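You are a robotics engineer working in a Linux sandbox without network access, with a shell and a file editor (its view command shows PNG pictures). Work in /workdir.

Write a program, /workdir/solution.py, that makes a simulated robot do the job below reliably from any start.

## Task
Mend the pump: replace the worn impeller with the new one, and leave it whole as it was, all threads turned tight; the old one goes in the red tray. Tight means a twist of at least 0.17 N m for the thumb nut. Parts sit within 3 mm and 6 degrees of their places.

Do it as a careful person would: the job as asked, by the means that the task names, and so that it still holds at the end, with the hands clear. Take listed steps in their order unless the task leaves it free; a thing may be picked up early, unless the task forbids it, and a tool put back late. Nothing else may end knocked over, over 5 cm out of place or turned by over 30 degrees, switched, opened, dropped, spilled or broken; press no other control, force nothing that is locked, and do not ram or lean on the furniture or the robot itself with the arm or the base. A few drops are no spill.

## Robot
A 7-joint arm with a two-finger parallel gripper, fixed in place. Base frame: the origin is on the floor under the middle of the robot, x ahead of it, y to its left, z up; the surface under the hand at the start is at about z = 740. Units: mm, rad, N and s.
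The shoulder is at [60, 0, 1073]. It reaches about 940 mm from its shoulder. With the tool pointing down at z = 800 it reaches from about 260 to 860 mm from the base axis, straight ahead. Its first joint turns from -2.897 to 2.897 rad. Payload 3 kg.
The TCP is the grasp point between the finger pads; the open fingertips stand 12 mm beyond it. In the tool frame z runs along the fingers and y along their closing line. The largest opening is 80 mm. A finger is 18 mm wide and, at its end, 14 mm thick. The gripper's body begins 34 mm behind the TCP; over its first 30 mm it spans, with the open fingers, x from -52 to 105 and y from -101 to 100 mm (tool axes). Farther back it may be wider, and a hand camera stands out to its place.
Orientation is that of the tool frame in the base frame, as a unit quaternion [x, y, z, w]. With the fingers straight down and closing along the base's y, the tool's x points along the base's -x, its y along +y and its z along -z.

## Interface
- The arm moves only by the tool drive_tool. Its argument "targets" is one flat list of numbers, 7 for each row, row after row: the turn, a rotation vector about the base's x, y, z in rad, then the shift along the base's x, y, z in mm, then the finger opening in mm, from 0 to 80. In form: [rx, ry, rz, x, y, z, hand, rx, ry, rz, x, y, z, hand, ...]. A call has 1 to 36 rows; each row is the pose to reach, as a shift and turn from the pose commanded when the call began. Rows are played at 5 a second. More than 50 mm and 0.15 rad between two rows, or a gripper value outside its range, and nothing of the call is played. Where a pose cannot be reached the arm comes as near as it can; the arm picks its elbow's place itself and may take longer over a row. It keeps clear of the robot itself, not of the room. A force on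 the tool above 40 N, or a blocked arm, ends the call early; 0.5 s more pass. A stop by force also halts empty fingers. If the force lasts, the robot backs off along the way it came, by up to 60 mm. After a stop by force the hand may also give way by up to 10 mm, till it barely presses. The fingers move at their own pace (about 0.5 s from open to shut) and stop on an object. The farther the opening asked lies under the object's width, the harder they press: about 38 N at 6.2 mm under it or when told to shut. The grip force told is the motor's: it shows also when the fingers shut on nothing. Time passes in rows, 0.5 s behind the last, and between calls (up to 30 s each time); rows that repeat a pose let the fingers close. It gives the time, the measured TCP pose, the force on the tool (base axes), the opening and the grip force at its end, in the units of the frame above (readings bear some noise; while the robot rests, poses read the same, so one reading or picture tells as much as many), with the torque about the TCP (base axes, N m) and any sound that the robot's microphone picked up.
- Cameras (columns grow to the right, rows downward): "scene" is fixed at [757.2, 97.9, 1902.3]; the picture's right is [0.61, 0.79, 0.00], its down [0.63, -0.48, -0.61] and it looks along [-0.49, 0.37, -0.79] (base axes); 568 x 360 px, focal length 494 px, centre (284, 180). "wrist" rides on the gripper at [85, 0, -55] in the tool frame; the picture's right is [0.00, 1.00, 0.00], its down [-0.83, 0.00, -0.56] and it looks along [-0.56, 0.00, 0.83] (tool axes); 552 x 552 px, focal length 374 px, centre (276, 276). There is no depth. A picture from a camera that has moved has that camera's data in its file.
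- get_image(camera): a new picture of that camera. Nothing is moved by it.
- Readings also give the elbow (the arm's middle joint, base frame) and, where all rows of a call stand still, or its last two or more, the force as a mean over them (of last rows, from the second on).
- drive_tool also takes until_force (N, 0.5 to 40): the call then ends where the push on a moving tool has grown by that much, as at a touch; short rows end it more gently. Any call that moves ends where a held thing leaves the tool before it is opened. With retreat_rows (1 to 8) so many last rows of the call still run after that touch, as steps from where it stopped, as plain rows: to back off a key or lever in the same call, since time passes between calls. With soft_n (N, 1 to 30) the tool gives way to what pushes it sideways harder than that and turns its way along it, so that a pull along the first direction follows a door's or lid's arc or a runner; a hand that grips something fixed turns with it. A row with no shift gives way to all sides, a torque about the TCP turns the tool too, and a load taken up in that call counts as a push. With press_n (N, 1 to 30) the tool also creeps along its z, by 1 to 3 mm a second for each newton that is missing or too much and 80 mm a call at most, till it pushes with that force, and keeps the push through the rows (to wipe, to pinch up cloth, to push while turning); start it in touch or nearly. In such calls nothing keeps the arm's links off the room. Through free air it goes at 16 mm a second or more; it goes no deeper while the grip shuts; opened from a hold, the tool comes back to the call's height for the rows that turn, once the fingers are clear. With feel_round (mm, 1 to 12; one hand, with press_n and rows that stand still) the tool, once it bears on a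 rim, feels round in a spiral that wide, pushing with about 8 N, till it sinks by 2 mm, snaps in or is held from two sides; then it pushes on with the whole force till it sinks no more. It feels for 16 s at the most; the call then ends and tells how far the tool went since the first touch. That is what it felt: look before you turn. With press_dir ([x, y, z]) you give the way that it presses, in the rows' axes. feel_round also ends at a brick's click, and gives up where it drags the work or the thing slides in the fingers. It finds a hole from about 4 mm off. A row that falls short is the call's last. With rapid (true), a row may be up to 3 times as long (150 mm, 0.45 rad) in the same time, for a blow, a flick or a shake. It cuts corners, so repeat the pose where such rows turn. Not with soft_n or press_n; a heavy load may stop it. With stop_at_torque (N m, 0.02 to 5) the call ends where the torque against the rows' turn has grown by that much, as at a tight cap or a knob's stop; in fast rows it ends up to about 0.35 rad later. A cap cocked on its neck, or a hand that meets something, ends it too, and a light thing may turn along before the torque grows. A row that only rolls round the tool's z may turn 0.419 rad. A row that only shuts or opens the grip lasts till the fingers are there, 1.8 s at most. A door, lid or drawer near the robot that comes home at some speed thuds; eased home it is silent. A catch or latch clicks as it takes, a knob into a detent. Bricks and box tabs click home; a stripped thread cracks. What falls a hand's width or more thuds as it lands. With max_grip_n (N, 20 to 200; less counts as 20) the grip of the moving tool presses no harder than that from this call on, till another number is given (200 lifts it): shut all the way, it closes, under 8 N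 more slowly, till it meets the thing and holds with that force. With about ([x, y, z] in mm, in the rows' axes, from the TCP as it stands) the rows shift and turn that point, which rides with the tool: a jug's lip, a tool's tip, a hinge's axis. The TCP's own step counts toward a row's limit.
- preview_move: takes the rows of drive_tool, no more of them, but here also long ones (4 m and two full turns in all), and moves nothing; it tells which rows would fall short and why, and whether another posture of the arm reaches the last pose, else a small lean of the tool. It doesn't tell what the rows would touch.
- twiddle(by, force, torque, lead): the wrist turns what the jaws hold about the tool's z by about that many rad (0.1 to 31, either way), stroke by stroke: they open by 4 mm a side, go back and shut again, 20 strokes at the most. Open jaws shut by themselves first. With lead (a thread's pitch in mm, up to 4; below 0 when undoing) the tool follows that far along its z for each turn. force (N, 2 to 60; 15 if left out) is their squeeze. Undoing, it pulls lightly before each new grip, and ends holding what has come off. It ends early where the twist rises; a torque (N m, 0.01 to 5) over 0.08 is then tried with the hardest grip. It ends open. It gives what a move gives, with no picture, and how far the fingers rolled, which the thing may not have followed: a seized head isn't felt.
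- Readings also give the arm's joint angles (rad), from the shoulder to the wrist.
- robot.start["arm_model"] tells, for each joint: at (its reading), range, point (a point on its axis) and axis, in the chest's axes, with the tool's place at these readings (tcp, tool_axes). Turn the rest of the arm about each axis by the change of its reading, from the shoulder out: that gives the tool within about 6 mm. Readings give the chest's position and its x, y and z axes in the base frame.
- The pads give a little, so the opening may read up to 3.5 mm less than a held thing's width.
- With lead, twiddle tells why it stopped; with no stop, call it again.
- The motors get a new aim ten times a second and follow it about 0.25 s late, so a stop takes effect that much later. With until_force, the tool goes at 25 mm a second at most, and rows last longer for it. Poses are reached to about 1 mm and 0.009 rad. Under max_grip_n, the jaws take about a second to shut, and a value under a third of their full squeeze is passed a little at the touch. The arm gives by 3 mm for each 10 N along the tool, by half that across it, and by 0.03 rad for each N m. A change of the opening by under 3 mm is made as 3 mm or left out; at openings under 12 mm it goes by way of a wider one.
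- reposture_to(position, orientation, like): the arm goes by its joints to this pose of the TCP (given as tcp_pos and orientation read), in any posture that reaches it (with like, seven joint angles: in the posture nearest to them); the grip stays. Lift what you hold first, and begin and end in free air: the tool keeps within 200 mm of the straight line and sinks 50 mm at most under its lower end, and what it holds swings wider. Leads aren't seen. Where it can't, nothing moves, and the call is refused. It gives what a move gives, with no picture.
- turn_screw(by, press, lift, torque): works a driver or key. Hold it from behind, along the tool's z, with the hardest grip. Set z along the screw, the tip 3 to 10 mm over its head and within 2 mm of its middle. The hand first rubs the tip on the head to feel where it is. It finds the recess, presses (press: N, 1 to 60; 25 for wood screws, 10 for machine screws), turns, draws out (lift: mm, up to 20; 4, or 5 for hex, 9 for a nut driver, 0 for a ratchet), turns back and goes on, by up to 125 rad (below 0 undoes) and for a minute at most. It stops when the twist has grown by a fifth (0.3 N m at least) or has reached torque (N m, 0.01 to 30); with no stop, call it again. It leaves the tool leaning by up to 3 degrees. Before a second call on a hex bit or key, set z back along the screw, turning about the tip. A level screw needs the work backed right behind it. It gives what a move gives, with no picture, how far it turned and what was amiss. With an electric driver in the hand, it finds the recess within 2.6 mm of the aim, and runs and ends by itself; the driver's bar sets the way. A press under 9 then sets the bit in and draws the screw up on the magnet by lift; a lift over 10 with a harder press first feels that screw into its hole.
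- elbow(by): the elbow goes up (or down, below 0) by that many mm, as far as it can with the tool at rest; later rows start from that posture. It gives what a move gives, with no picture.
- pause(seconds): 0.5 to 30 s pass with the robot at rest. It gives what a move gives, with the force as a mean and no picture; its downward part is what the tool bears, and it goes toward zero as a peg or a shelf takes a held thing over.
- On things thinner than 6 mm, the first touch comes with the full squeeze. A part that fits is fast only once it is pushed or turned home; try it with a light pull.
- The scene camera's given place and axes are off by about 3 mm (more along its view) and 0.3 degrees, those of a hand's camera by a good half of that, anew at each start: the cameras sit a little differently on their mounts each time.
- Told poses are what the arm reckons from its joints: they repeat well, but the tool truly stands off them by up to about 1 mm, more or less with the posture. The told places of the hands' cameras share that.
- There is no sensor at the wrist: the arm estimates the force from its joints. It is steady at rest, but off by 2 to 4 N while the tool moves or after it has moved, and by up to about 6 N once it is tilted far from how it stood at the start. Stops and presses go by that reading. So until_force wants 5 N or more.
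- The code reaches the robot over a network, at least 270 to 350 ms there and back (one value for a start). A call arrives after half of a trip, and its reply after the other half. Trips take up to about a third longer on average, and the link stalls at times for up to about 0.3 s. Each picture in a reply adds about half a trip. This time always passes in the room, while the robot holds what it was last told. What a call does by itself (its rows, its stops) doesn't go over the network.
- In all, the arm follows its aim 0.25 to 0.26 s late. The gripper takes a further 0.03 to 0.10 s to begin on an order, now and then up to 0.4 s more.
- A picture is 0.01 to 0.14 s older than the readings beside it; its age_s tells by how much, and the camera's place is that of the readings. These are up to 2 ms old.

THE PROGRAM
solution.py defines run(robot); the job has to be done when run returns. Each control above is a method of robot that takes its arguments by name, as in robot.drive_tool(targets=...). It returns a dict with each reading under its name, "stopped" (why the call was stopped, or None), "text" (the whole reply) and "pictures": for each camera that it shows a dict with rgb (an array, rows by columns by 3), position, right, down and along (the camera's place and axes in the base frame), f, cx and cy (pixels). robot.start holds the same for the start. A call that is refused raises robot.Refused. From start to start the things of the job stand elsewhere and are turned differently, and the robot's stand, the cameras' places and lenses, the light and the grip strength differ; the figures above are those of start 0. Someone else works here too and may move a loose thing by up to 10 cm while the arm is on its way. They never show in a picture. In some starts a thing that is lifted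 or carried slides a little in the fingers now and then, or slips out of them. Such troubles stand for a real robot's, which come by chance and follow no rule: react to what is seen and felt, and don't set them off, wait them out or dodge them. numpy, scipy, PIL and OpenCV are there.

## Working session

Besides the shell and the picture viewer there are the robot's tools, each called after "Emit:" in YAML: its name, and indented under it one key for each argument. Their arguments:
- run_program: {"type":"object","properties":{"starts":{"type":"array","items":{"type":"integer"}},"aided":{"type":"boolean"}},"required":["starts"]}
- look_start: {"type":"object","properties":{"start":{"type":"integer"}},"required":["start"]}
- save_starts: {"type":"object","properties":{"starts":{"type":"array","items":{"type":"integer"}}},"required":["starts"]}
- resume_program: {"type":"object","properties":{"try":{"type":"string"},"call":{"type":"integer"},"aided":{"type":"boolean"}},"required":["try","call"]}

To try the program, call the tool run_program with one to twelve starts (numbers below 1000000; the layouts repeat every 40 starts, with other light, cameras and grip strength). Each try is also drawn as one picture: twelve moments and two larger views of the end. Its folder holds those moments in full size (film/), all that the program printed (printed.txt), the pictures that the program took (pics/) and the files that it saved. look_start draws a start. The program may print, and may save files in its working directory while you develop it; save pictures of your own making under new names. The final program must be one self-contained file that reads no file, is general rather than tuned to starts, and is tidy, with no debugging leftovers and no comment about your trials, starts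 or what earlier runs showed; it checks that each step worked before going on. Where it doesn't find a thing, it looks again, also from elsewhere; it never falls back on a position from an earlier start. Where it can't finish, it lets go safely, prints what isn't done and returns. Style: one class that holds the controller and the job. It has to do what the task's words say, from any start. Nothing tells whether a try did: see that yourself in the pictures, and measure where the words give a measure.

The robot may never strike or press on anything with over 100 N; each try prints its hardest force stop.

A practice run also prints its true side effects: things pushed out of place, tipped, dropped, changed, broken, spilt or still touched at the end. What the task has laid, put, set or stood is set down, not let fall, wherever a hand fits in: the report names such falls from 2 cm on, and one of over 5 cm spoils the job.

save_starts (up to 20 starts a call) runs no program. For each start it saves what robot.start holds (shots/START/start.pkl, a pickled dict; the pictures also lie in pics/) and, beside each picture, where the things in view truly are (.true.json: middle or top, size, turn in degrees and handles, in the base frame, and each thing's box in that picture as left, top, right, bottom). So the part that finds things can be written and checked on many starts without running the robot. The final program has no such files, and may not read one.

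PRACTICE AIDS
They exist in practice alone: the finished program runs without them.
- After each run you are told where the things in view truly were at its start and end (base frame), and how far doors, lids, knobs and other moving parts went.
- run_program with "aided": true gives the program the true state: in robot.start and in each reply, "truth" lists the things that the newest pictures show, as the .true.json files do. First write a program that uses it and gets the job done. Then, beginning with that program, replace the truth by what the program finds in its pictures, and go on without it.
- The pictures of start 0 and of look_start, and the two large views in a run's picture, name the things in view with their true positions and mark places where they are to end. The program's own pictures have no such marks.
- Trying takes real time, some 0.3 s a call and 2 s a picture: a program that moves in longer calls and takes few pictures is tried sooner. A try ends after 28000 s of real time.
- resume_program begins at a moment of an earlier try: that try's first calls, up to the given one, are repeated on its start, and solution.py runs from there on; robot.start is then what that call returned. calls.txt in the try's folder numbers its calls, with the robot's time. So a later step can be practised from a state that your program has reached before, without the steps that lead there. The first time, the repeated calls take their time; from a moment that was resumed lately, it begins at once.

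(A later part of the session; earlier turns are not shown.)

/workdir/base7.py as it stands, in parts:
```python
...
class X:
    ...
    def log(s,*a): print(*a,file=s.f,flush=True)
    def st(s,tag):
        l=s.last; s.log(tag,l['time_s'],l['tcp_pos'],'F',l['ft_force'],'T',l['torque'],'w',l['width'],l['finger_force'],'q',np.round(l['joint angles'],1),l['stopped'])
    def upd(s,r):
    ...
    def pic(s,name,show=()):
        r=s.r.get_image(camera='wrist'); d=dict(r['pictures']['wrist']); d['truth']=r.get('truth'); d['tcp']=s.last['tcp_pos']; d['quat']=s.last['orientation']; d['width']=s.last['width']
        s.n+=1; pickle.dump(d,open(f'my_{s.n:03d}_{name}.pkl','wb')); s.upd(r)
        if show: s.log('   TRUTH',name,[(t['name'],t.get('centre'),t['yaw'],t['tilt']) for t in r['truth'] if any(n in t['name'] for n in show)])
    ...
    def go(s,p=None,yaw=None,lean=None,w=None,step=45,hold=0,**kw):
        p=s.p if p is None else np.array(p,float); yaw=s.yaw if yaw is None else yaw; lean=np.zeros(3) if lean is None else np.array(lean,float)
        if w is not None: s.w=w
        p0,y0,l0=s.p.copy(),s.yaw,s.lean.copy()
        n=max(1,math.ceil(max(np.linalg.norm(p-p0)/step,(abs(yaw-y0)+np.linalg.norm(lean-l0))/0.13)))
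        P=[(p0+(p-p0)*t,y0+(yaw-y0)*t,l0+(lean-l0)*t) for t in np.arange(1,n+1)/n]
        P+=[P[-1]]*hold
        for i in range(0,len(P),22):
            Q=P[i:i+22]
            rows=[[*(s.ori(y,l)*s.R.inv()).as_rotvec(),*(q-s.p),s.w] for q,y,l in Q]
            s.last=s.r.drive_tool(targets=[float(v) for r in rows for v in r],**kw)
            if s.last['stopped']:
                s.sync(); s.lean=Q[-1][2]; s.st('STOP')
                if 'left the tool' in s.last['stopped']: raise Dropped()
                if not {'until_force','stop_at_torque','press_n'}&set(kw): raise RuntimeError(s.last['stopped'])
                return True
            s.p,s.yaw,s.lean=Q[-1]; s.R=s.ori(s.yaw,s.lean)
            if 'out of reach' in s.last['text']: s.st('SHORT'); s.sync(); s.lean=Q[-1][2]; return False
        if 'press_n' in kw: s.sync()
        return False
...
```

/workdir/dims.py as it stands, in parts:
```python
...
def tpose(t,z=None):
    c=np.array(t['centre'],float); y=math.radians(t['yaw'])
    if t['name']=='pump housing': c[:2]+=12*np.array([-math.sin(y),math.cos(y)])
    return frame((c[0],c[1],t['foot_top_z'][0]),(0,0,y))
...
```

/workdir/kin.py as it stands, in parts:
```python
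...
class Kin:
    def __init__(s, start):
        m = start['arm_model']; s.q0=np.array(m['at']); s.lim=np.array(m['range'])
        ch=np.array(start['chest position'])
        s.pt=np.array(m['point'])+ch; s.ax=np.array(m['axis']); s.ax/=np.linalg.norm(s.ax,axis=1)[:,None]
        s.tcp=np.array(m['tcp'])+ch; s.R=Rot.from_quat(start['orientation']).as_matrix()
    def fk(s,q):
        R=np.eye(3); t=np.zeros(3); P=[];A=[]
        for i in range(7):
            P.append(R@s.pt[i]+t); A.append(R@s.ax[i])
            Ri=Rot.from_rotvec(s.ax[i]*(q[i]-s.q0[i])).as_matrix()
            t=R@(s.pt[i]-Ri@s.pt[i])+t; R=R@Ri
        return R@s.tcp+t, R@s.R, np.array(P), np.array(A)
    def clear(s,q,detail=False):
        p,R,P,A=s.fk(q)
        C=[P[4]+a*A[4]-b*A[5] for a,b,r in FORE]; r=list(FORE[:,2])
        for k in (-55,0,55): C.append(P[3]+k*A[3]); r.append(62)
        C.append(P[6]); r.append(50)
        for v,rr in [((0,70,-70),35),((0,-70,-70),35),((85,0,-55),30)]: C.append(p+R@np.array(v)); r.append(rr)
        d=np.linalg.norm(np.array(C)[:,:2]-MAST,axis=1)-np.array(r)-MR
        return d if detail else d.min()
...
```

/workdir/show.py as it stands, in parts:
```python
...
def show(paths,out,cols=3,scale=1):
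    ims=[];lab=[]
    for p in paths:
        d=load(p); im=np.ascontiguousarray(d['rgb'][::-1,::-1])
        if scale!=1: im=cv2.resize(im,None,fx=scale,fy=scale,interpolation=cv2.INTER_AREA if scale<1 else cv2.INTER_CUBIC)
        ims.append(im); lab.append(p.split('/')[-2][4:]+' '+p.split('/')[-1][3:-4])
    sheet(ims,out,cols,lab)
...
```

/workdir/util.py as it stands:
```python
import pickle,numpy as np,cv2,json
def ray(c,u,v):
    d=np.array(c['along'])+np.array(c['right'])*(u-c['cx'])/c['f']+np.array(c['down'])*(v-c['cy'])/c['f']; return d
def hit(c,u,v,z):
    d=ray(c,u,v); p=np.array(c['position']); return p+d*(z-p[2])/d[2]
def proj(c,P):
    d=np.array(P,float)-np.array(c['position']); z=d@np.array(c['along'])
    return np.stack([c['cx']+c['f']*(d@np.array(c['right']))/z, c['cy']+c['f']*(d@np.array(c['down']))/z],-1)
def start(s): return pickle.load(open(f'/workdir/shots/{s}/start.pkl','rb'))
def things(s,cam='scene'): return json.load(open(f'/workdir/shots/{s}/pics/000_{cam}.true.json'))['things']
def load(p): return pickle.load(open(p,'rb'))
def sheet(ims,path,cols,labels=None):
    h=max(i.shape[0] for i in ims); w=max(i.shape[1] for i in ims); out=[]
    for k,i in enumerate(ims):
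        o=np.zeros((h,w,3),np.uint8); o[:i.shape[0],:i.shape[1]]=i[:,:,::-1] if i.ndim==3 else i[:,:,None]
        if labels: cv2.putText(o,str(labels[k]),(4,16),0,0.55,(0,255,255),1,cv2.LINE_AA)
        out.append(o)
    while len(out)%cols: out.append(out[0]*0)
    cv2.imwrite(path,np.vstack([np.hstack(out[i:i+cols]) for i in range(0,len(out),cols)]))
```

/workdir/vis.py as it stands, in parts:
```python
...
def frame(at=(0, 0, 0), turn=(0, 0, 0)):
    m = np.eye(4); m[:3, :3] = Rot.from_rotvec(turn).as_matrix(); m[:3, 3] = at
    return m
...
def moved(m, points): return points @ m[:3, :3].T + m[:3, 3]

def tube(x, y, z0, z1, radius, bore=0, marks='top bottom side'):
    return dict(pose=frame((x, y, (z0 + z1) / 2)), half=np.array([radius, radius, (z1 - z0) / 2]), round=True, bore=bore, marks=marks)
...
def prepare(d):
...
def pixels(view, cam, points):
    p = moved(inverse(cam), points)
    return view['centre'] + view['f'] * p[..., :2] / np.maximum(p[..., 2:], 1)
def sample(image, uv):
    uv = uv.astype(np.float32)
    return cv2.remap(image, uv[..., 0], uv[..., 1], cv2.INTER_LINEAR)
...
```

```bash
cd /workdir && cat > hue.py <<'EOF'
from dims import *
np.set_printoptions(precision=2,suppress=True,linewidth=200)
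def col(v,P):
    uv=pixels(v,v['told'],np.array(P,float)); c=np.median(sample(v['rgb'].astype(np.float32),uv[None])[0],0)+10
    return np.r_[c[1]-10,np.log(c[[0,2]]/c[1])]
def ring(r,z): t=np.arange(16)*math.pi/8; return np.c_[r*np.cos(t),r*np.sin(t),np.full(16,z)]
for run in ['020_start24','020_start5','020_start27','020_start8','020_start13','020_start31']:
    print(run)
    for p in sorted(glob.glob(f'runs/{run}/my_*.pkl')):
        tag=p.split('/')[-1][7:-4]
        if tag not in ('ready','nut_laid','h2_over','n_over','worn_laid'): continue
        d=load(p); v=prepare(d); o=''
        for t in d['truth']:
            n=t['name']
            if 'centre' not in t: continue
            M=tpose(t)
            if n=='pump motor' and tag=='ready': o+=f" wood{col(v,moved(M,ring(130,0)))} label{col(v,moved(M,ring(8,8)+[-40,-42,0]))}"
            if n=='thumb nut' and tag in('ready','nut_laid'): o+=f" nut{col(v,moved(M,ring(8,14)))}"
            if n=='pump housing' and tag in('ready','h2_over'): o+=f" hous{col(v,moved(M,ring(20,38)))}"
            if n=='new impeller' and tag in('ready','n_over'): o+=f" new{col(v,moved(M,ring(12,2)))}"
            if n=='worn impeller' and tag=='worn_laid': o+=f" worn{col(v,moved(M,ring(12,2)))} tray{col(v,moved(M,ring(30,0)))}"
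        if tag!='ready': o+=f" bg{col(v,moved(frame([*d['tcp'][:2],749]),ring(50,0)))}"
        print('  ',tag,o)
EOF
python hue.py
```

```text
020_start24
   ready  wood[162.3    0.05  -0.1 ] label[194.74   0.06  -0.91] new[170.7   -0.03   0.04] hous[197.95  -0.01  -0.01] nut[102.12   0.18  -0.85] nut[112.39   0.17  -0.84]
   nut_laid  nut[0. 0. 0.] nut[86.44  0.2  -0.89] bg[158.33   0.05  -0.11]
   nut_laid  nut[81.24  0.19 -0.9 ] nut[145.09   0.17  -0.76] bg[144.11   0.04  -0.09]
   worn_laid  worn[76.28  0.11 -0.23] tray[49.9   0.85 -0.06] bg[49.84  0.86 -0.04]
   n_over  new[169.12  -0.03   0.05] bg[152.48   0.05  -0.12]
   h2_over  hous[128.5   -0.02  -0.02] bg[116.91   0.01  -0.11]
020_start5
   ready  wood[125.49   0.17  -0.21] label[135.65   0.22  -0.97] new[147.79   0.08  -0.06] hous[162.02   0.1   -0.12] nut[105.3    0.3   -0.98] nut[126.26   0.3   -0.98]
   nut_laid  nut[0. 0. 0.] nut[53.38  0.32 -1.08] bg[105.84   0.18  -0.24]
   nut_laid  nut[59.21  0.32 -1.05] nut[83.6   0.3  -0.97] bg[101.53   0.18  -0.21]
   worn_laid  worn[53.83  0.28 -0.36] tray[34.58  1.02 -0.18] bg[33.11  0.96 -0.14]
   n_over  new[128.41   0.08  -0.05] bg[129.7    0.18  -0.22]
   h2_over  hous[128.17   0.1   -0.13] bg[97.72  0.17 -0.19]
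020_start27
   ready  wood[114.42   0.12  -0.2 ] label[136.64   0.15  -1.02] new[144.08   0.02  -0.01] hous[143.57   0.04  -0.08] nut[81.39  0.24 -0.95] nut[84.47  0.24 -0.94]
   nut_laid  nut[0. 0. 0.] nut[59.    0.26 -1.02] bg[95.16  0.11 -0.18]
   nut_laid  nut[57.23  0.26 -1.03] nut[79.14  0.24 -0.91] bg[85.32  0.1  -0.18]
   worn_laid  worn[66.22  0.21 -0.31] tray[38.73  0.95 -0.14] bg[46.43  0.8  -0.15]
   n_over  new[156.48   0.02  -0.01] bg[138.01   0.12  -0.18]
   h2_over  hous[103.53   0.04  -0.09] bg[83.94  0.07 -0.16]
020_start8
   ready  wood[119.38   0.09  -0.16] label[144.23   0.11  -0.89] new[145.88  -0.     0.01] hous[155.73   0.02  -0.06] nut[77.5   0.22 -0.92] nut[80.37  0.22 -0.89]
   nut_laid  nut[0. 0. 0.] nut[43.88  0.25 -1.05] bg[89.58  0.09 -0.15]
   nut_laid  nut[50.83  0.24 -1.02] nut[75.1   0.22 -0.89] bg[93.49  0.09 -0.17]
   worn_laid  worn[56.12  0.2  -0.28] tray[35.9   0.88 -0.11] bg[47.28  0.68 -0.06]
   n_over  new[110.93   0.01  -0.01] bg[120.22   0.09  -0.16]
   h2_over  hous[82.39  0.02 -0.07] bg[75.    0.07 -0.16]
020_start13
   ready  wood[137.05   0.09  -0.2 ] label[137.58   0.12  -1.03] new[164.71  -0.02  -0.01] hous[157.9    0.    -0.08] nut[91.15  0.2  -0.83] nut[94.85  0.2  -0.85]
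020_start31
   ready  wood[141.46   0.09  -0.13] label[160.36   0.14  -0.96] new[168.72   0.     0.01] hous[163.34   0.03  -0.05] nut[91.21  0.23 -0.89] nut[101.7    0.23  -0.82]
   nut_laid  nut[0. 0. 0.] nut[0. 0. 0.] bg[129.97   0.09  -0.17]
   nut_laid  nut[0. 0. 0.] nut[0. 0. 0.] bg[104.19   0.11  -0.17]
```

```bash
cd /workdir && python - <<'EOF'
from util import *
import math
from kin import Kin
k=Kin(start(0)); p,R,P,A=k.fk(k.q0); print(np.round(P,1), np.linalg.norm(P[3]-P[1]),np.linalg.norm(P[5]-P[3]),(p-P[5])@R[:,2],np.linalg.norm(np.cross(p-P[5],R[:,2])))
for s in range(40):
    T=things(s); g=lambda n:[t for t in T if t['name']==n]
    m=g('pump motor')[0]; c=np.array(m['centre'][:2]); r=lambda q:np.hypot(q[0]-60,q[1]); az=math.atan2(c[1],c[0]-60); y=math.radians(m['yaw'])
    nr=sorted(r(t['centre']) for t in g('thumb nut')); rot=lambda a:np.array([[math.cos(a),math.sin(a)],[-math.sin(a),math.cos(a)]])
    i=np.array(g('new impeller')[0]['centre'][:2]); t=np.array(g('red tray')[0]['top'][:2])
    if nr[1]>770 or np.linalg.norm(i-c)<160: print(s,'rc',round(r(c)),np.round(nr),'front-az',round(math.degrees((y+math.pi/2-az+math.pi)%(2*math.pi)-math.pi)),'imp pumpframe',np.round(rot(y)@(i-c)),'rad/tan',np.round(rot(az)@(i-c)),'tray',np.round(rot(az)@(t-c)))
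EOF
```

```text
[[ 6.0100e+01 -1.0000e-01  1.0731e+03]
 [ 6.0100e+01 -1.0000e-01  1.0731e+03]
 [-4.7500e+01 -1.7010e+02  1.3168e+03]
 [-8.4900e+01 -1.0300e+02  1.3470e+03]
 [-1.7560e+02  2.7850e+02  1.3257e+03]
 [-1.7560e+02  2.7850e+02  1.3257e+03]
 [-1.8620e+02  3.6580e+02  1.2186e+03]] 326.5495674472714 392.71163720979797 207.0999999999999 87.84190344021468
2 rc 695 [689. 706.] front-az -10 imp pumpframe [  73. -133.] rad/tan [-143.  -48.] tray [ -62. -191.]
3 rc 791 [784. 801.] front-az 11 imp pumpframe [ -34. -127.] rad/tan [-131.    8.] tray [ -75. -284.]
7 rc 749 [730. 771.] front-az -26 imp pumpframe [  83. -102.] rad/tan [-127.  -31.] tray [ -64. -320.]
8 rc 626 [624. 632.] front-az -5 imp pumpframe [136. -49.] rad/tan [ -60. -131.] tray [ -80. -300.]
9 rc 644 [643. 646.] front-az -2 imp pumpframe [118. -57.] rad/tan [ -62. -116.] tray [ -35. -396.]
10 rc 714 [710. 722.] front-az 7 imp pumpframe [108.  71.] rad/tan [ 83. -99.] tray [ 100. -209.]
12 rc 761 [755. 771.] front-az -10 imp pumpframe [201. -82.] rad/tan [-117. -183.] tray [  -3. -300.]
13 rc 767 [734. 802.] front-az -45 imp pumpframe [127. 111.] rad/tan [ -11. -168.] tray [-106. -253.]
14 rc 767 [734. 801.] front-az 45 imp pumpframe [-103. -147.] rad/tan [-176.  -32.] tray [-131. -207.]
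15 rc 794 [790. 801.] front-az 6 imp pumpframe [ 274. -132.] rad/tan [-103. -286.] tray [-183.  -99.]
18 rc 782 [752. 813.] front-az 40 imp pumpframe [-157.  -74.] rad/tan [-157.   74.] tray [-114. -199.]
20 rc 614 [608. 625.] front-az -11 imp pumpframe [152. -34.] rad/tan [ -61. -143.] tray [ -13. -266.]
27 rc 675 [670. 684.] front-az -8 imp pumpframe [137. -59.] rad/tan [ -76. -128.] tray [ -41. -246.]
39 rc 754 [722. 788.] front-az 43 imp pumpframe [ -26. -176.] rad/tan [-146. -102.] tray [-148. -211.]
```

```bash
cd /workdir && cat > main.py <<'EOF'
"""Mend the pump: nuts off, housing off, worn impeller into the red tray, new one on, all back and tight.

Poses are 4 x 4 matrices in the base frame (mm, rad). Things are described as tubes and blocks, and
are located by fitting the outlines of these to the edges in the wrist camera's pictures.
"""
import math

import cv2
import numpy as np
from scipy.spatial.transform import Rotation as Rot


# ------------------------------------------------------------------------------------------ geometry

def frame(at=(0, 0, 0), turn=(0, 0, 0)):
    pose = np.eye(4)
    pose[:3, :3] = Rot.from_rotvec(turn).as_matrix()
    pose[:3, 3] = at
    return pose


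def inverse(pose):
    back = np.eye(4)
    back[:3, :3] = pose[:3, :3].T
    back[:3, 3] = -pose[:3, :3].T @ pose[:3, 3]
    return back


def moved(pose, points):
    return points @ pose[:3, :3].T + pose[:3, 3]


def raised(pose, height):
    return frame((0, 0, height)) @ pose


def spun(pose, angle):
    """The pose turned about the vertical through its origin."""
    return frame(pose[:3, 3], (0, 0, angle)) @ frame(-pose[:3, 3]) @ pose


def hand_frame(at, yaw, pitch=0.0):
    """Fingers down and the camera looking towards yaw; a pitch leans the fingertips that way."""
    return frame(at, (0, 0, yaw)) @ frame(turn=(0, math.pi - pitch, 0))


def heading(pose):
    """Direction of a pose's y axis on the floor; for the pump, the way from its outlet to its back."""
    return math.atan2(pose[1, 1], pose[0, 1])


def tilt(pose):
    return math.acos(np.clip(pose[2, 2], -1, 1))


def apart(a, b):
    return math.hypot(*(a[:2, 3] - b[:2, 3]))


def unit(angle):
    return np.array([math.cos(angle), math.sin(angle)])


def wrap(angle):
    return (angle + math.pi) % math.tau - math.pi


# -------------------------------------------------------------------------------------------- shapes

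def tube(radius, z0, z1, x=0, bore=0, edges="top bottom sides"):
    half = np.array([radius, radius, (z1 - z0) / 2])
    return dict(pose=frame((x, 0, (z0 + z1) / 2)), half=half, round=True, bore=bore, edges=edges)


def block(x0, x1, y0, y1, z0, z1, edges=""):
    low, high = np.array([x0, y0, z0]), np.array([x1, y1, z1])
    return dict(pose=frame((low + high) / 2), half=(high - low) / 2, round=False, bore=0, edges=edges)


def placed(solids, pose):
    return [dict(solid, pose=pose @ solid["pose"]) for solid in solids]


def vanes(height, edges):
    return [placed([block(7, 17, -1, 1, 2, height, edges)], frame(turn=(0, 0, k * math.pi / 2)))[0] for k in range(4)]


STUD_X, STUD_TOP, PUMP_TOP, PLATE_TOP, TRAY_FLOOR = 48, 114, 120, 8, 4
MOTOR = [block(-80, 80, -55, 55, 0, PLATE_TOP, "top"),
         block(-50, 50, -53, -31, PLATE_TOP, PLATE_TOP + 0.1, "top"),  # outlet label
         block(-35, 35, -28, 28, 8, 50), block(-25, 25, 20, 50, 8, 48),
         block(-62, 62, -17, 17, 50, 56), tube(34, 50, 56, edges=""),
         tube(28, 56, 62, bore=23, edges="top bottom"),  # seal
         tube(21.5, 56, 68, edges=""),
         tube(3, 56, 111, STUD_X, edges="sides"), tube(3, 56, 111, -STUD_X, edges="sides")]
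HOUSING = [tube(28, 0, 38), tube(12, 38, 56, bore=9, edges="top sides"),
           tube(8, 12, 38, STUD_X, 3.8), tube(8, 12, 38, -STUD_X, 3.8), block(-42, 42, -3, 3, 16, 36),
           *placed([tube(9, 22, 52, bore=6.5, edges="top sides")], frame((12, 0, 20), (math.pi / 2, 0, 0)))]
IMPELLER = [tube(18, 0, 2, edges="top bottom"), tube(7, 2, 25, bore=3.5, edges="top sides")]
TRAY = [block(-50, 50, 36, 40, 0, 22), block(-50, 50, -40, -36, 0, 22),
        block(46, 50, -40, 40, 0, 22), block(-50, -46, -40, 40, 0, 22)]

# grip: height of the TCP over the part's foot; width: what the fingers hold there; size: its radius;
# seat: its pose on the pump; free: how far over the seat it is clear of studs and shaft;
# turns: the turn after which it looks the same; face: a ring (radius, height) on which its
# blueness, counted from that of the board, lies within the given bounds.
NUT = dict(solids=[tube(12.5, 0, 14, bore=3.4)], grip=13.5, width=25, size=13, free=14, turns=0,
           face=(8, 14), blueness=(-3, -0.3))
WHEEL = dict(grip=27, width=14, size=18, seat=frame((0, 0, 68)), free=18, face=(12, 2))
THINGS = {
    "pump": dict(solids=MOTOR, size=100, turns=math.tau),
    "tray": dict(solids=TRAY, size=64),
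    "left nut": dict(NUT, seat=frame((-STUD_X, 0, 100))),
    "right nut": dict(NUT, seat=frame((STUD_X, 0, 100))),
    "housing": dict(solids=HOUSING, grip=55, width=24, size=58, seat=frame((0, 0, 62)), free=41, turns=math.tau,
                    face=(20, 38), blueness=(-0.02, 0.5)),
    "worn impeller": dict(WHEEL, solids=IMPELLER + vanes(8, ""), turns=0, blueness=(-0.5, 0.02)),
    "new impeller": dict(WHEEL, solids=IMPELLER + vanes(12, "top"), turns=math.pi / 2, blueness=(0.04, 0.5)),
}
NUTS = ("left nut", "right nut")
THREAD_LENGTH, THREAD_PITCH = 6.2, 1.0
TIGHT = 0.25  # N m, with a margin over the 0.17 asked for

BOARD_GUESS = 749.0
ARM_SPAN, WRIST_OFFSET, WRIST_HEIGHT = 719.3, 87.8, 207.1
ROLL_RANGE = (-1.85, 3.4)  # hand yaw, counted from the bearing, that the last joint allows
STROKE, STROKE_START = 4.8, -1.6
MAST = np.array([-165.0, 170.0])
ROUND_THE_MAST = [[1.52, -0.12, 1.56, 2.62, 0.86, 1.25, 1.5], [2.04, -1.0, 1.05, 2.8, 0.6, 1.45, 1.0],
                  [2.21, -1.46, 0.3, 2.79, 0.2, 1.88, 0.45], [2.0, -1.3, 0.0, 2.71, -0.04, 1.87, 0.21],
                  [1.3, -0.09, 0.0, 2.15, 0.0, 1.08, 0.0]]

# How far a fit may stray from its guess: shifts along and turns about x, y and z.
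ON_FLOOR = (5, 5, 0.3, 0.002, 0.002, 0.1)
ANY_LEVEL = (5, 5, 4, 0.002, 0.002, 0.1)
ON_STUDS = (1, 1, 4, 0.02, 0.02, 0.05)
IN_HAND = (4, 0.5, 4, 0.02, 0.15, 0.1)
CAMERA_PLAY = (1.2, 1.2, 1.2, 0.003, 0.003, 0.003)
GOOD_MATCH = 0.42


def outline(solid, eye):
    """Points on a solid's edges and their tangents, in its own frame, as seen from the eye."""
    a, b, h = solid["half"]
    lines, points, tangents = [], [np.zeros((0, 3))], [np.zeros((0, 3))]
    for z in [z for z, end in ((h, "top"), (-h, "bottom")) if end in solid["edges"]]:
        if solid["round"]:
            for radius in filter(None, (a, solid["bore"] if (eye[2] - z) * z > 0 else 0)):
                t = np.linspace(0, math.tau, 16 + 4 * int(radius / 2.3), endpoint=False)
                points.append(np.stack([radius * np.cos(t), radius * np.sin(t), 0 * t + z], 1))
                tangents.append(np.stack([-np.sin(t), np.cos(t), 0 * t], 1))
        else:
            corners = np.array([(a, b, z), (-a, b, z), (-a, -b, z), (a, -b, z)])
            lines += [(corners[i - 1], corners[i]) for i in range(4)]
    distance = math.hypot(eye[0], eye[1])
    if "sides" in solid["edges"] and distance > 1.2 * a:
        for side in (-1, 1):
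            rim = a * unit(math.atan2(eye[1], eye[0]) + side * math.acos(a / distance))
            lines.append((np.array([*rim, -h]), np.array([*rim, h])))
    for start, end in lines:
        length = np.linalg.norm(end - start)
        steps = np.arange(1.5, length - 1, 3)[:, None]
        points.append(start + (end - start) * steps / length)
        tangents.append((end - start) / length + 0 * steps)
    return np.vstack(points), np.vstack(tangents)


def hides(solid, points, eye):
    """Which points the solid hides from the eye."""
    half = solid["half"] - 0.25
    if half.min() <= 0:
        return np.zeros(len(points), bool)
    back = inverse(solid["pose"])
    start = moved(back, points)
    ray = moved(back, eye) - start + 1e-9
    t0, t1 = (-half - start) / ray, (half - start) / ray
    enter, leave = np.minimum(t0, t1).max(1), np.maximum(t0, t1).min(1)
    if solid["round"]:
        square = (ray[:, :2] ** 2).sum(1)
        middle = -(start[:, :2] * ray[:, :2]).sum(1) / square
        span = np.sqrt(np.maximum(middle ** 2 - ((start[:, :2] ** 2).sum(1) - half[0] ** 2) / square, 0))
        enter, leave = np.maximum(enter, middle - span), np.minimum(leave, middle + span)
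    return np.maximum(enter, 0) < np.minimum(leave, 1)


def cloud(solids):
    """Points that fill the solids."""
    points = [np.zeros((0, 3))]
    for solid in solids:
        axes = [np.linspace(-half, half, 2 + int(half / 4)) for half in solid["half"]]
        grid = np.stack(np.meshgrid(*axes), -1).reshape(-1, 3)
        if solid["round"]:
            grid[:, :2] /= np.maximum(np.hypot(grid[:, 0], grid[:, 1]) / solid["half"][0], 1)[:, None]
        points.append(moved(solid["pose"], grid))
    return np.vstack(points)


def clearance(tool, opening, points):
    """Least distance between the hand and the points."""
    half = opening / 2
    hand = [block(-9, 9, half, half + 14, -12, 12), block(-9, 9, -half - 14, -half, -12, 12),
            block(-13, 13, -half - 30, half + 30, -34, -12), block(-52, 105, -101, 101, -200, -34)]
    local = moved(inverse(tool), points)
    return min(np.linalg.norm(np.maximum(abs(local - box["pose"][:3, 3]) - box["half"], 0), axis=1).min(initial=99)
               for box in hand)


# ------------------------------------------------------------------------------------------ pictures

def gradients(rgb):
    """Colour gradients, and the edge field: the doubled edge direction, of length up to 1."""
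    smooth = cv2.GaussianBlur(rgb.astype(np.float32), (0, 0), 0.7)
    gx, gy = cv2.Sobel(smooth, -1, 1, 0) / 8, cv2.Sobel(smooth, -1, 0, 1) / 8
    xx, yy, xy = (gx * gx).sum(2), (gy * gy).sum(2), (gx * gy).sum(2)
    grain = (0.03 * smooth.mean(2) + 3) ** 2
    return gx, gy, np.dstack([xx - yy, 2 * xy]) / (xx + yy + grain)[..., None]


def make_view(picture, mount=np.eye(4), blockers=()):
    told = frame(picture["position"])
    told[:3, :3] = Rot.from_matrix(np.array([picture[k] for k in ("right", "down", "along")]).T).as_matrix()
    rgb = np.asarray(picture["rgb"], np.float32)
    gx, gy, field = gradients(rgb)
    light = np.log(cv2.GaussianBlur(rgb, (0, 0), 1.2) + 10)
    return dict(camera=told @ mount, f=picture["f"], centre=np.array([picture["cx"], picture["cy"]]) - 0.5,
                rgb=rgb, gx=gx, gy=gy, field=field, wide=cv2.GaussianBlur(field, (0, 0), 2),
                hue=light[..., ::2] - light[..., 1:2], blockers=list(blockers))


def pixels(view, points):
    local = moved(inverse(view["camera"]), points)
    return view["centre"] + view["f"] * local[..., :2] / np.maximum(local[..., 2:], 1)


def sample(image, at):
    at = np.atleast_3d(at).astype(np.float32) if at.ndim == 3 else at[None].astype(np.float32)
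    return cv2.remap(image, at[..., 0], at[..., 1], cv2.INTER_LINEAR)


def in_sight(view, points, solids=()):
    at = pixels(view, points)
    seen = (at > 4).all(1) & (at < np.array(view["rgb"].shape[1::-1]) - 5).all(1)
    for solid in [*solids, *view["blockers"]]:
        seen &= ~hides(solid, points, view["camera"][:3, 3])
    return seen


def visible_edges(view, solids, others):
    """The edge points that the view shows, their pixels and their normals in the picture."""
    points, tangents = [], []
    for solid in solids:
        p, t = outline(solid, moved(inverse(solid["pose"]), view["camera"][:3, 3]))
        points.append(moved(solid["pose"], p))
        tangents.append(t @ solid["pose"][:3, :3].T)
    points, tangents = np.vstack(points), np.vstack(tangents)
    seen = in_sight(view, points, [*solids, *others])
    at = pixels(view, points[seen])
    along = pixels(view, points[seen] + 0.1 * tangents[seen]) - at
    return points[seen], at, along[:, ::-1] * (-1, 1) / (np.linalg.norm(along, axis=1)[:, None] + 1e-9)


def agreement(view, solids, others=(), field="field"):
    """How well the picture's edges follow the outlines: about 0 by chance, 1 at best."""
    _, at, normal = visible_edges(view, solids, others)
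    if len(at) < 25:
        return 0.0
    double = np.stack([normal[:, 0] ** 2 - normal[:, 1] ** 2, 2 * normal[:, 0] * normal[:, 1]], 1)
    return float((sample(view[field], at)[0] * double).sum(1).mean())


def edge_offsets(view, at, normal, reach):
    """Distance along each normal to the likeliest edge, and a weight for it."""
    steps = np.arange(-2 * reach - 0.5, 2 * reach + 0.6, 0.5)
    gx, gy = (sample(view[key], at[:, None] + steps[:, None] * normal[:, None]) for key in ("gx", "gy"))
    nx, ny = normal[:, 0, None, None], normal[:, 1, None, None]
    across, along = np.linalg.norm(gx * nx + gy * ny, axis=2), np.linalg.norm(gy * nx - gx * ny, axis=2)
    before, here, after = across[:, :-2], across[:, 1:-1], across[:, 2:]
    merit = ((here >= before) & (here > after)) * np.maximum(here - along[:, 1:-1], 0) / (here + 12)
    merit = merit * np.exp(-0.5 * (steps[1:-1] / reach) ** 2)
    best = np.arange(len(at)), merit.argmax(1)
    peak = 0.25 * (after - before)[best] / np.maximum((2 * here - before - after)[best], 1e-3)
    return steps[1:-1][best[1]] + np.clip(peak, -0.5, 0.5), merit[best]


def fit(views, solids, guess, play, others=(), pivot=None, camera_play=(1e-6,) * 6):
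    """Refine a pose, along and about the pivot's axes, till the outlines lie on the views' edges.

    Returns the pose, the poorest agreement among the views and a correction of the camera's mount.
    """
    pivot = frame(guess[:3, 3]) if pivot is None else pivot
    sigma, state = np.array([*play, *camera_play], float), np.zeros(12)

    def unpack(x):
        shift, mount = pivot @ frame(x[:3], x[3:6]) @ inverse(pivot), frame(x[6:9], x[9:])
        return shift, mount, [dict(view, camera=view["camera"] @ mount) for view in views]

    for reach in (6, 4, 3, 2, 1.5, 1, 1):
        shift, _, current = unpack(state)
        nudged = [unpack(state + step) for step in np.diag(sigma * 1e-3)]
        rows = []
        for i, view in enumerate(current):
            points, at, normal = visible_edges(view, placed(solids, shift @ guess), others)
            if len(at) < 12:
                return guess, 0.0, np.eye(4)
            points = moved(inverse(shift), points)
            slopes = [((pixels(v[i], moved(s, points)) - at) * normal).sum(1) * 1e3 for s, _, v in nudged]
            rows.append(np.column_stack([*edge_offsets(view, at, normal, reach), *slopes]))
        offset, weight, slope = np.split(np.vstack(rows), (1, 2), axis=1)
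        step = np.zeros((12, 1))
        for _ in range(5):
            trusted = (slope * weight / (1 + ((offset - slope @ step) / (0.5 * reach)) ** 2)).T
            step = np.linalg.solve(trusted @ slope + np.eye(12), trusted @ offset - (state / sigma)[:, None])
        state += step[:, 0] * sigma
    shift, mount, current = unpack(state)
    return shift @ guess, min(agreement(view, placed(solids, shift @ guess), others) for view in current), mount


def floor_grid(centre, level, cell, count):
    steps = (np.arange(count) - count / 2) * cell
    x, y = np.meshgrid(centre[0] + steps, centre[1] + steps)
    return np.dstack([x, y, np.full_like(x, level)])


def gaze(view, level):
    """Where the camera's axis meets that height."""
    eye, along = view["camera"][:3, 3], view["camera"][:3, 2]
    return (eye + along * (level - eye[2]) / along[2])[:2]


def ring_centres(view, solids, level, count=6):
    """Likely places of an upright thing, told by the circles about its axis."""
    cell, size = 1.25, 560
    rings = [(solid["pose"][2, 3] + solid["half"][2], radius) for solid in solids
             if solid["round"] and "top" in solid["edges"] and not solid["pose"][:2, 3].any()
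             for radius in (solid["half"][0], solid["bore"]) if radius]
    total = np.zeros((size, size), np.float32)
    y, x = np.mgrid[-28:29, -28:29]
    for height, radius in rings:
        grid = floor_grid(gaze(view, level), level + height, cell, size)
        field = gradients(sample(view["rgb"], pixels(view, grid)))[2]
        ring = np.exp(-0.5 * (np.hypot(x, y) - radius / cell) ** 2 / 0.8 ** 2)
        for k, wave in enumerate((np.cos, np.sin)):
            total += cv2.filter2D(field[..., k], -1, ring * wave(2 * np.arctan2(y, x)) / ring.sum())
    peaks = total == cv2.dilate(total, np.ones((15, 15)))
    return [np.array([*p[:2], level]) for p in grid[peaks][np.argsort(-total[peaks])[:count]]]


def red_rectangle(view, level):
    """Pose of the tray, if the view shows all of it."""
    grid = floor_grid(gaze(view, level), level + 11, 2, 400)
    red = sample(view["hue"], pixels(view, grid))[..., 0] > 0.5
    red = cv2.morphologyEx(red.astype(np.uint8), cv2.MORPH_CLOSE, np.ones((3, 3)))
    for contour in cv2.findContours(red, cv2.RETR_EXTERNAL, cv2.CHAIN_APPROX_NONE)[0]:
        rim = grid[contour[:, 0, 1], contour[:, 0, 0]]
        centre, (length, width), degrees = cv2.minAreaRect(rim[:, :2].astype(np.float32))
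        if 88 < max(length, width) < 135 and 68 < min(length, width) < 115 and in_sight(view, rim).mean() > 0.9:
            return frame((*centre, level), (0, 0, math.radians(degrees + 90 * (width > length))))
    return None


# --------------------------------------------------------------------------------------------- robot

class PumpRepair:
    """Controller and job. A step that meets trouble raises RuntimeError and is begun anew."""

    def __init__(self, robot):
        self.robot = robot
        self.reading = robot.start
        self.tool = self.measured_tool()
        self.opening = 80.0
        self.shoulder = np.add(robot.start["chest position"], robot.start["arm_model"]["point"][1])
        self.mount = np.eye(4)
        self.board = BOARD_GUESS
        self.wood = None  # hue of the board
        self.room = None  # points of the board, and how far each is from anything but bare wood
        self.loose = {}  # poses of the things that stand by themselves
        self.fitted = {name: THINGS[name]["seat"] for name in (*NUTS, "housing", "worn impeller")}
        self.held, self.grasp = None, None  # the part in the fingers and its pose in the tool frame
        self.pump_shift = np.zeros(2)

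    # ---- the arm

    def measured_tool(self):
        return frame(self.reading["tcp_pos"], Rot.from_quat(self.reading["orientation"]).as_rotvec())

    def bearing(self, at):
        return math.atan2(at[1] - self.shoulder[1], at[0] - self.shoulder[0])

    def radius(self, at):
        return np.hypot(at[0] - self.shoulder[0], at[1] - self.shoulder[1])

    def spare_reach(self, tool):
        way = tool[:3, 3] - WRIST_HEIGHT * tool[:3, 2] - self.shoulder
        return ARM_SPAN - math.hypot(np.linalg.norm(np.cross(way, tool[:3, 2])) - WRIST_OFFSET, way @ tool[:3, 2])

    def split(self, tool):
        """A tool pose as position, lean and yaw, the yaw unwrapped into the wrist's range."""
        lean = np.cross((0, 0, -1), tool[:3, 2])
        lean *= math.atan2(np.linalg.norm(lean), -tool[2, 2]) / (np.linalg.norm(lean) + 1e-12)
        middle = self.bearing(tool[:3, 3]) + np.mean(ROLL_RANGE)
        return np.array([*tool[:3, 3], *lean, middle + wrap(heading(frame(turn=-lean) @ tool) - math.pi / 2 - middle)])

    def drive(self, rows, end, **options):
        """Play rows that lead to the pose end. Returns whether the touch that was asked for stopped them."""
        self.reading = self.robot.drive_tool(targets=[float(v) for row in rows for v in row], **options)
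        self.opening = rows[-1][6]
        stopped = self.reading["stopped"] or ("a pose was out of reach" if "out of reach" in self.reading["text"] else "")
        self.tool = self.measured_tool() if stopped else end
        if stopped and "as much as was asked" not in stopped:
            raise RuntimeError(stopped)
        return bool(stopped)

    def move(self, goal, opening=None, pace=45, **options):
        """Go straight to a tool pose, by at most pace mm a row. Returns whether a touch ended the move."""
        start, change = self.split(self.tool), self.split(goal) - self.split(self.tool)
        turn = abs(change[6]) + np.linalg.norm(change[3:6])
        count = max(1, math.ceil(np.linalg.norm(change[:3]) / pace), math.ceil(turn / 0.13))
        way = [frame(s[:3], s[3:6]) @ hand_frame((0, 0, 0), s[6])
               for s in start + change * np.arange(1, count + 1)[:, None] / count]
        for first in range(0, count, 22):
            part = way[first:first + 22]
            rows = [[*Rot.from_matrix(pose[:3, :3] @ self.tool[:3, :3].T).as_rotvec(), *(pose - self.tool)[:3, 3],
                     self.opening if opening is None else opening] for pose in part]
            if self.drive(rows, part[-1], **options):
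                return True
        return False

    def set_fingers(self, opening, **options):
        self.drive([[0] * 6 + [opening]] * 2, self.tool, **options)

    def safe_height(self):
        """Height of the TCP at which the hand and what it holds pass over everything."""
        hanging = THINGS[self.held]["grip"] + 5 if self.held else 14
        return self.board + PUMP_TOP + 10 + hanging

    def rise(self):
        if self.tool[2, 3] < self.safe_height() - 1:
            self.move(raised(self.tool, self.safe_height() - self.tool[2, 3]))

    def travel(self, goal, opening=None):
        """Go to a tool pose over the top of everything."""
        change = self.split(goal) - self.split(self.tool)
        if math.hypot(*change[:2]) > 6 or abs(change[3:]).sum() > 0.1:
            self.rise()
            if goal[2, 3] < self.safe_height() - 1:
                self.move(raised(goal, self.safe_height() - goal[2, 3]), opening)
        self.move(goal, opening)

    def arm_at(self, angles):
        """Tool pose, joint points and joint axes at these joint angles."""
        start = self.robot.start
        model, pose, points, axes = start["arm_model"], frame(start["chest position"]), [], []
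        for point, axis, change in zip(model["point"], model["axis"], np.subtract(angles, model["at"])):
            points.append(moved(pose, np.array(point)))
            axes.append(pose[:3, :3] @ axis)
            pose = pose @ frame(point, np.array(axis) / np.linalg.norm(axis) * change) @ frame(np.negative(point))
        return pose @ frame(model["tcp"], Rot.from_quat(start["orientation"]).as_rotvec()), points, axes

    def reposture(self, tool, like):
        self.reading = self.robot.reposture_to(position=tool[:3, 3].tolist(), like=[float(v) for v in like],
                                               orientation=Rot.from_matrix(tool[:3, :3]).as_quat().tolist())
        self.tool = self.measured_tool()
        if self.reading["stopped"]:
            raise RuntimeError(self.reading["stopped"])

    def unfold(self, bearing):
        """Take the working posture, first drawing the forearm out from behind the mast if it is there."""
        _, points, axes = self.arm_at(self.reading["joint angles"])
        along, beside = ((MAST - points[4][:2]) @ axis[:2] / np.linalg.norm(axis[:2]) for axis in axes[4:6])
        if beside < 70 and -250 < along < 0:
            for angles in ROUND_THE_MAST:
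                self.reposture(self.arm_at(angles)[0], angles)
        self.reposture(self.lookout(self.shoulder[:2] + 670 * unit(bearing)), [bearing, -0.09, 0, 2.15, 0, 1.08, 0])

    def lookout(self, at):
        """A high tool pose from which the camera overlooks that place."""
        bearing = self.bearing(at)
        out = np.clip(self.radius(at) - 150, 380, 660)
        return hand_frame((*(self.shoulder[:2] + out * unit(bearing)), self.board + 330), bearing)

    def best_hand(self, options, opening, ignore):
        """Of (tool pose, cost) pairs, the cheapest that is in reach and keeps the hand clear of things."""
        points = cloud(self.surroundings(ignore))
        rated = []
        for tool, cost in options:
            roll = self.split(tool)[6] - self.bearing(tool[:3, 3])
            spare = min(self.spare_reach(tool), self.spare_reach(raised(tool, self.board + 185 - tool[2, 3])))
            if ROLL_RANGE[0] <= roll <= ROLL_RANGE[1] and spare > 2:
                rated.append((cost + 0.5 * max(0, 8 - spare), tool))
        best, best_cost = None, math.inf
        for cost, tool in sorted(rated, key=lambda option: option[0]):
            if cost < best_cost:
                room = clearance(tool, opening, points)
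                cost += 0.25 * max(0, 14 - room) + 100 * (room < 1)
                if cost < best_cost:
                    best, best_cost = tool, cost
        if best_cost >= 100:
            raise RuntimeError(f"the hand has no way to the {ignore}")
        return best

    # ---- seeing

    def place_of(self, name):
        if name == self.held:
            return self.tool @ self.grasp
        return self.loose["pump"] @ self.fitted[name] if name in self.fitted else self.loose[name]

    def shape(self, name):
        """A thing's solids; the pump's include the parts on it that show."""
        solids = list(THINGS[name]["solids"])
        if name == "pump":
            for part, pose in self.fitted.items():
                if "impeller" not in part or "housing" not in self.fitted:
                    solids += placed(THINGS[part]["solids"], pose)
        return solids

    def surroundings(self, name):
        """The solids of all known things but the one named."""
        names = [*self.loose] + ([] if name == "pump" else [*self.fitted])
        return [solid for other in names if other != name
                for solid in placed(THINGS[other]["solids"], self.place_of(other))]

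    def look(self):
        self.reading = self.robot.get_image(camera="wrist")
        self.tool = self.measured_tool()
        half = self.reading["width"] / 2 + 0.5
        fingers = [block(-10, 10, half, half + 70, -80, 13), block(-10, 10, -half - 70, -half, -80, 13)]
        return make_view(self.reading["pictures"]["wrist"], self.mount, placed(fingers, self.tool))

    def screens(self, name):
        """What may hide the thing named."""
        carried = placed(THINGS[self.held]["solids"], self.place_of(self.held)) if self.held else []
        return self.surroundings(name) + carried

    def right_colour(self, view, name, pose):
        thing = THINGS[name]
        if "face" not in thing:
            return True
        ring = np.array([[*(thing["face"][0] * unit(0.4 * k)), thing["face"][1]] for k in range(16)])
        blueness = np.median(sample(view["hue"], pixels(view, moved(pose, ring)))[0, :, 1]) - self.wood[1]
        return thing["blueness"][0] < blueness < thing["blueness"][1]

    def match(self, views, name, guess, play):
        """The thing's pose near a guess and how well it agrees; (None, 0) if it isn't there."""
        pose, score, _ = fit(views, self.shape(name), guess, play, self.screens(name))
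        return (pose, score) if score > GOOD_MATCH and self.right_colour(views[-1], name, pose) else (None, 0)

    def search(self, view, name):
        """The pose of a thing that stands anywhere in the view, or None."""
        solids, turns = self.shape(name), THINGS[name]["turns"]
        best, best_score = None, 0
        for centre in ring_centres(view, solids, self.board):
            guesses = [frame(centre, (0, 0, yaw)) for yaw in np.arange(0, turns + 0.01, 0.09)]
            guess = max(guesses, key=lambda pose: agreement(view, placed(solids, pose), field="wide"))
            pose, score = self.match([view], name, guess, ANY_LEVEL)
            if score > best_score and all(apart(pose, self.place_of(other)) > 15
                                          for other in self.loose if other not in (name, "tray")):
                best, best_score = pose, score
        return best

    def spot(self, view, name):
        """Note where a loose thing is, if the view shows it."""
        if name == "tray":
            pose = red_rectangle(view, self.board)
        else:
            pose = self.match([view], name, self.loose[name], ON_FLOOR)[0] if name in self.loose else None
            pose = self.search(view, name) if pose is None else pose
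        if pose is not None:
            self.loose[name] = pose
        return pose is not None

    def hunt(self, name, around):
        """Look for a loose thing from above, ever farther from a place."""
        bearing, radius = self.bearing(around), self.radius(around)
        for turn, out in ((0, 0), (-0.35, 0), (0.35, 0), (0, -170), (0, 130), (-0.7, 0), (0.7, 0), (-1.1, 0), (1.1, 0)):
            if -1.2 < bearing + turn < 2.0:
                self.travel(self.lookout(self.shoulder[:2] + (radius + out) * unit(bearing + turn)))
                if self.spot(self.look(), name):
                    return
        raise RuntimeError(f"the {name} is nowhere to be seen")

    def hover(self, name, aim, opening=None):
        """Go to the tool pose aim(), which depends on a loose thing's place, and see that thing from there."""
        for _ in range(5):
            self.travel(aim(), opening)
            before, view = self.loose[name], self.look()
            if self.held:
                self.check_grasp(view)
            if not self.spot(view, name):
                self.hunt(name, before[:2, 3])
            elif apart(before, self.loose[name]) < 6:
                return view
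        raise RuntimeError(f"the {name} doesn't show in one place")

    def check_grasp(self, view):
        """Measure how the held part sits in the fingers."""
        thing = THINGS[self.held]
        if self.reading["width"] < thing["width"] - 6:
            raise RuntimeError(f"the {self.held} isn't in the fingers")
        solids = thing["solids"]
        pose, score, _ = fit([view], solids, self.tool @ self.grasp, IN_HAND, pivot=self.tool)
        if score < GOOD_MATCH + 0.1:
            guesses = [self.tool @ frame((x, 0, z), (0, pitch, 0)) @ self.grasp
                       for x in range(-6, 7, 2) for z in range(-4, 13, 2) for pitch in np.arange(-4, 5) * 0.1]
            guesses.sort(key=lambda guess: -agreement(view, placed(solids, guess), field="wide"))
            fits = [fit([view], solids, guess, IN_HAND, pivot=self.tool)[:2] for guess in guesses[:6]]
            pose, score = max([(pose, score), *fits], key=lambda result: result[1])
        if score < GOOD_MATCH - 0.1:
            raise RuntimeError(f"can't see how the {self.held} sits in the fingers")
        self.grasp = inverse(self.tool) @ pose

    def see_on_pump(self, view, name, height=0.0):
        """Note how a part sits on the pump, near a height over its seat. Returns that height, or None."""
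        seat = THINGS[name]["seat"]
        known = self.fitted.get(name, seat)
        pose = self.match([view], name, self.loose["pump"] @ raised(known, seat[2, 3] + height - known[2, 3]), ON_STUDS)[0]
        if pose is None or apart(pose, self.loose["pump"] @ seat) > 3 or tilt(pose) > 0.1:
            return None
        self.loose.pop(name, None)
        self.fitted[name] = inverse(self.loose["pump"]) @ pose
        return self.fitted[name][2, 3] - seat[2, 3]

    def over_pump(self, x, height, turn=0.0):
        """Tool pose over a point of the pump's stud line, facing the pump's front."""
        pump = self.loose["pump"]
        at = moved(pump, np.array([x, 0, height]))
        yaw = self.bearing(at) + np.clip(wrap(heading(pump) + turn - self.bearing(at)), *ROLL_RANGE)
        return hand_frame(at, yaw)

    # ---- surveying

    def first_bearing(self):
        """Bearing of the brass and the yellow labels in the scene camera's picture."""
        view = make_view(self.robot.start["pictures"]["scene"])
        grid = floor_grid(self.shoulder, self.board + 30, 5, 360)
        hue = sample(view["hue"], pixels(view, grid))
        yellow = grid[(hue[..., 1] < -0.55) & (abs(hue[..., 0] - 0.15) < 0.25)]
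        bearings = [self.bearing(at) for at in yellow if 480 < self.radius(at) < 880]
        bearings = [bearing for bearing in bearings if -1.1 < bearing < 1.9]
        return max(bearings, key=lambda b: np.sum(abs(np.subtract(bearings, b)) < 0.1), default=0.4)

    def find_pump(self):
        """Find the pump, and with it as a gauge the board's height and how the camera sits on the hand."""
        if "pump" not in self.loose:
            self.unfold(self.first_bearing())
            if not self.spot(self.look(), "pump"):
                self.hunt("pump", self.shoulder[:2] + 670 * unit(self.bearing(self.tool[:3, 3])))
        views = [self.hover("pump", lambda: self.lookout(self.loose["pump"][:2, 3]))]
        pump = self.loose["pump"]
        bearing = self.bearing(pump[:2, 3])
        at = self.shoulder[:2] + min(self.radius(pump[:2, 3]), 770) * unit(bearing)
        for turn in (1.5, 0, -1.5):
            self.travel(hand_frame((*at, pump[2, 3] + 185), bearing + turn))
            views.append(self.look())
        pump, score, mount = fit(views, self.shape("pump"), pump, ANY_LEVEL, camera_play=CAMERA_PLAY)
        if score < GOOD_MATCH:
            raise RuntimeError("the views of the pump don't agree")
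        self.mount, self.board = self.mount @ mount, pump[2, 3]
        self.loose["pump"] = frame(pump[:3, 3], (0, 0, heading(pump) - math.pi / 2))
        ring = np.array([[*(radius * unit(0.1 * k)), 0] for radius in (110, 125, 140) for k in range(63)])
        self.wood = np.median(sample(views[0]["hue"], pixels(views[0], moved(pump, ring)))[0], axis=0)

    def survey(self):
        """Find the tray and the new impeller, and map where the board is bare."""
        centre = self.loose["pump"][:2, 3]
        grid = floor_grid(centre, self.board, 3, 300)
        bare = np.zeros(grid.shape[:2], bool)
        for turn in (-0.3, 0, 0.3):
            self.travel(self.lookout(self.shoulder[:2] + self.radius(centre) * unit(self.bearing(centre) + turn)))
            view = self.look()
            at = pixels(view, grid)
            plain = np.linalg.norm(sample(view["wide"], at), axis=2) < 0.2
            wooden = np.linalg.norm(sample(view["hue"], at) - self.wood, axis=2) < 0.085
            bare |= plain & wooden & in_sight(view, grid.reshape(-1, 3)).reshape(bare.shape)
            for name in ("tray", "new impeller"):
                if name not in self.loose:
                    self.spot(view, name)
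        bare = cv2.medianBlur(bare.astype(np.uint8), 3)
        self.room = grid[::3, ::3, :2].reshape(-1, 2), 3 * cv2.distanceTransform(bare, cv2.DIST_L2, 5)[::3, ::3].ravel()
        for name in ("tray", "new impeller"):
            if name not in self.loose:
                self.hunt(name, centre)

    def free_place(self, name):
        """A bare place on the board, near the pump, that leaves the hand room at everything."""
        points, room = self.room
        size = THINGS[name]["size"]
        cost = np.linalg.norm(points - self.loose["pump"][:2, 3], axis=1) + 0.3 * abs(self.radius(points.T) - 620)
        cost += 30 * np.maximum(size + 35 - room, 0) + 30 * np.maximum(abs(self.radius(points.T) - 600) - 150, 0)
        for other, pose in self.loose.items():
            if other != name:
                tall = {name, other} & {"pump", "housing"}
                wanted = size + THINGS[other]["size"] + (45, 65, 65)[len(tall)]
                cost += 10 * np.maximum(wanted - np.linalg.norm(points - pose[:2, 3], axis=1), 0)
        return points[cost.argmin()]

    # ---- handling parts

    def hand_for(self, name):
        """Tool pose for gripping an upright part."""
        thing, pose = THINGS[name], self.place_of(name)
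        at = moved(pose, np.array([0, 0, thing["grip"]]))
        liked = heading(pose if name == "housing" else self.loose["pump"])
        if name in self.loose and name != "housing":
            liked = self.bearing(at)
        options = [(hand_frame(at, liked + turn, pitch), abs(turn) + 8 * abs(pitch))
                   for turn in np.arange(-20, 21) * math.pi / 20 for pitch in (0, 0.1, 0.2, 0.3, -0.25)]
        return self.best_hand(options, thing["width"] + 16, name)

    def take(self, name):
        """Grip a part wherever it stands and lift it clear."""
        if self.held == name:
            return
        thing = THINGS[name]
        opening = thing["width"] + 16
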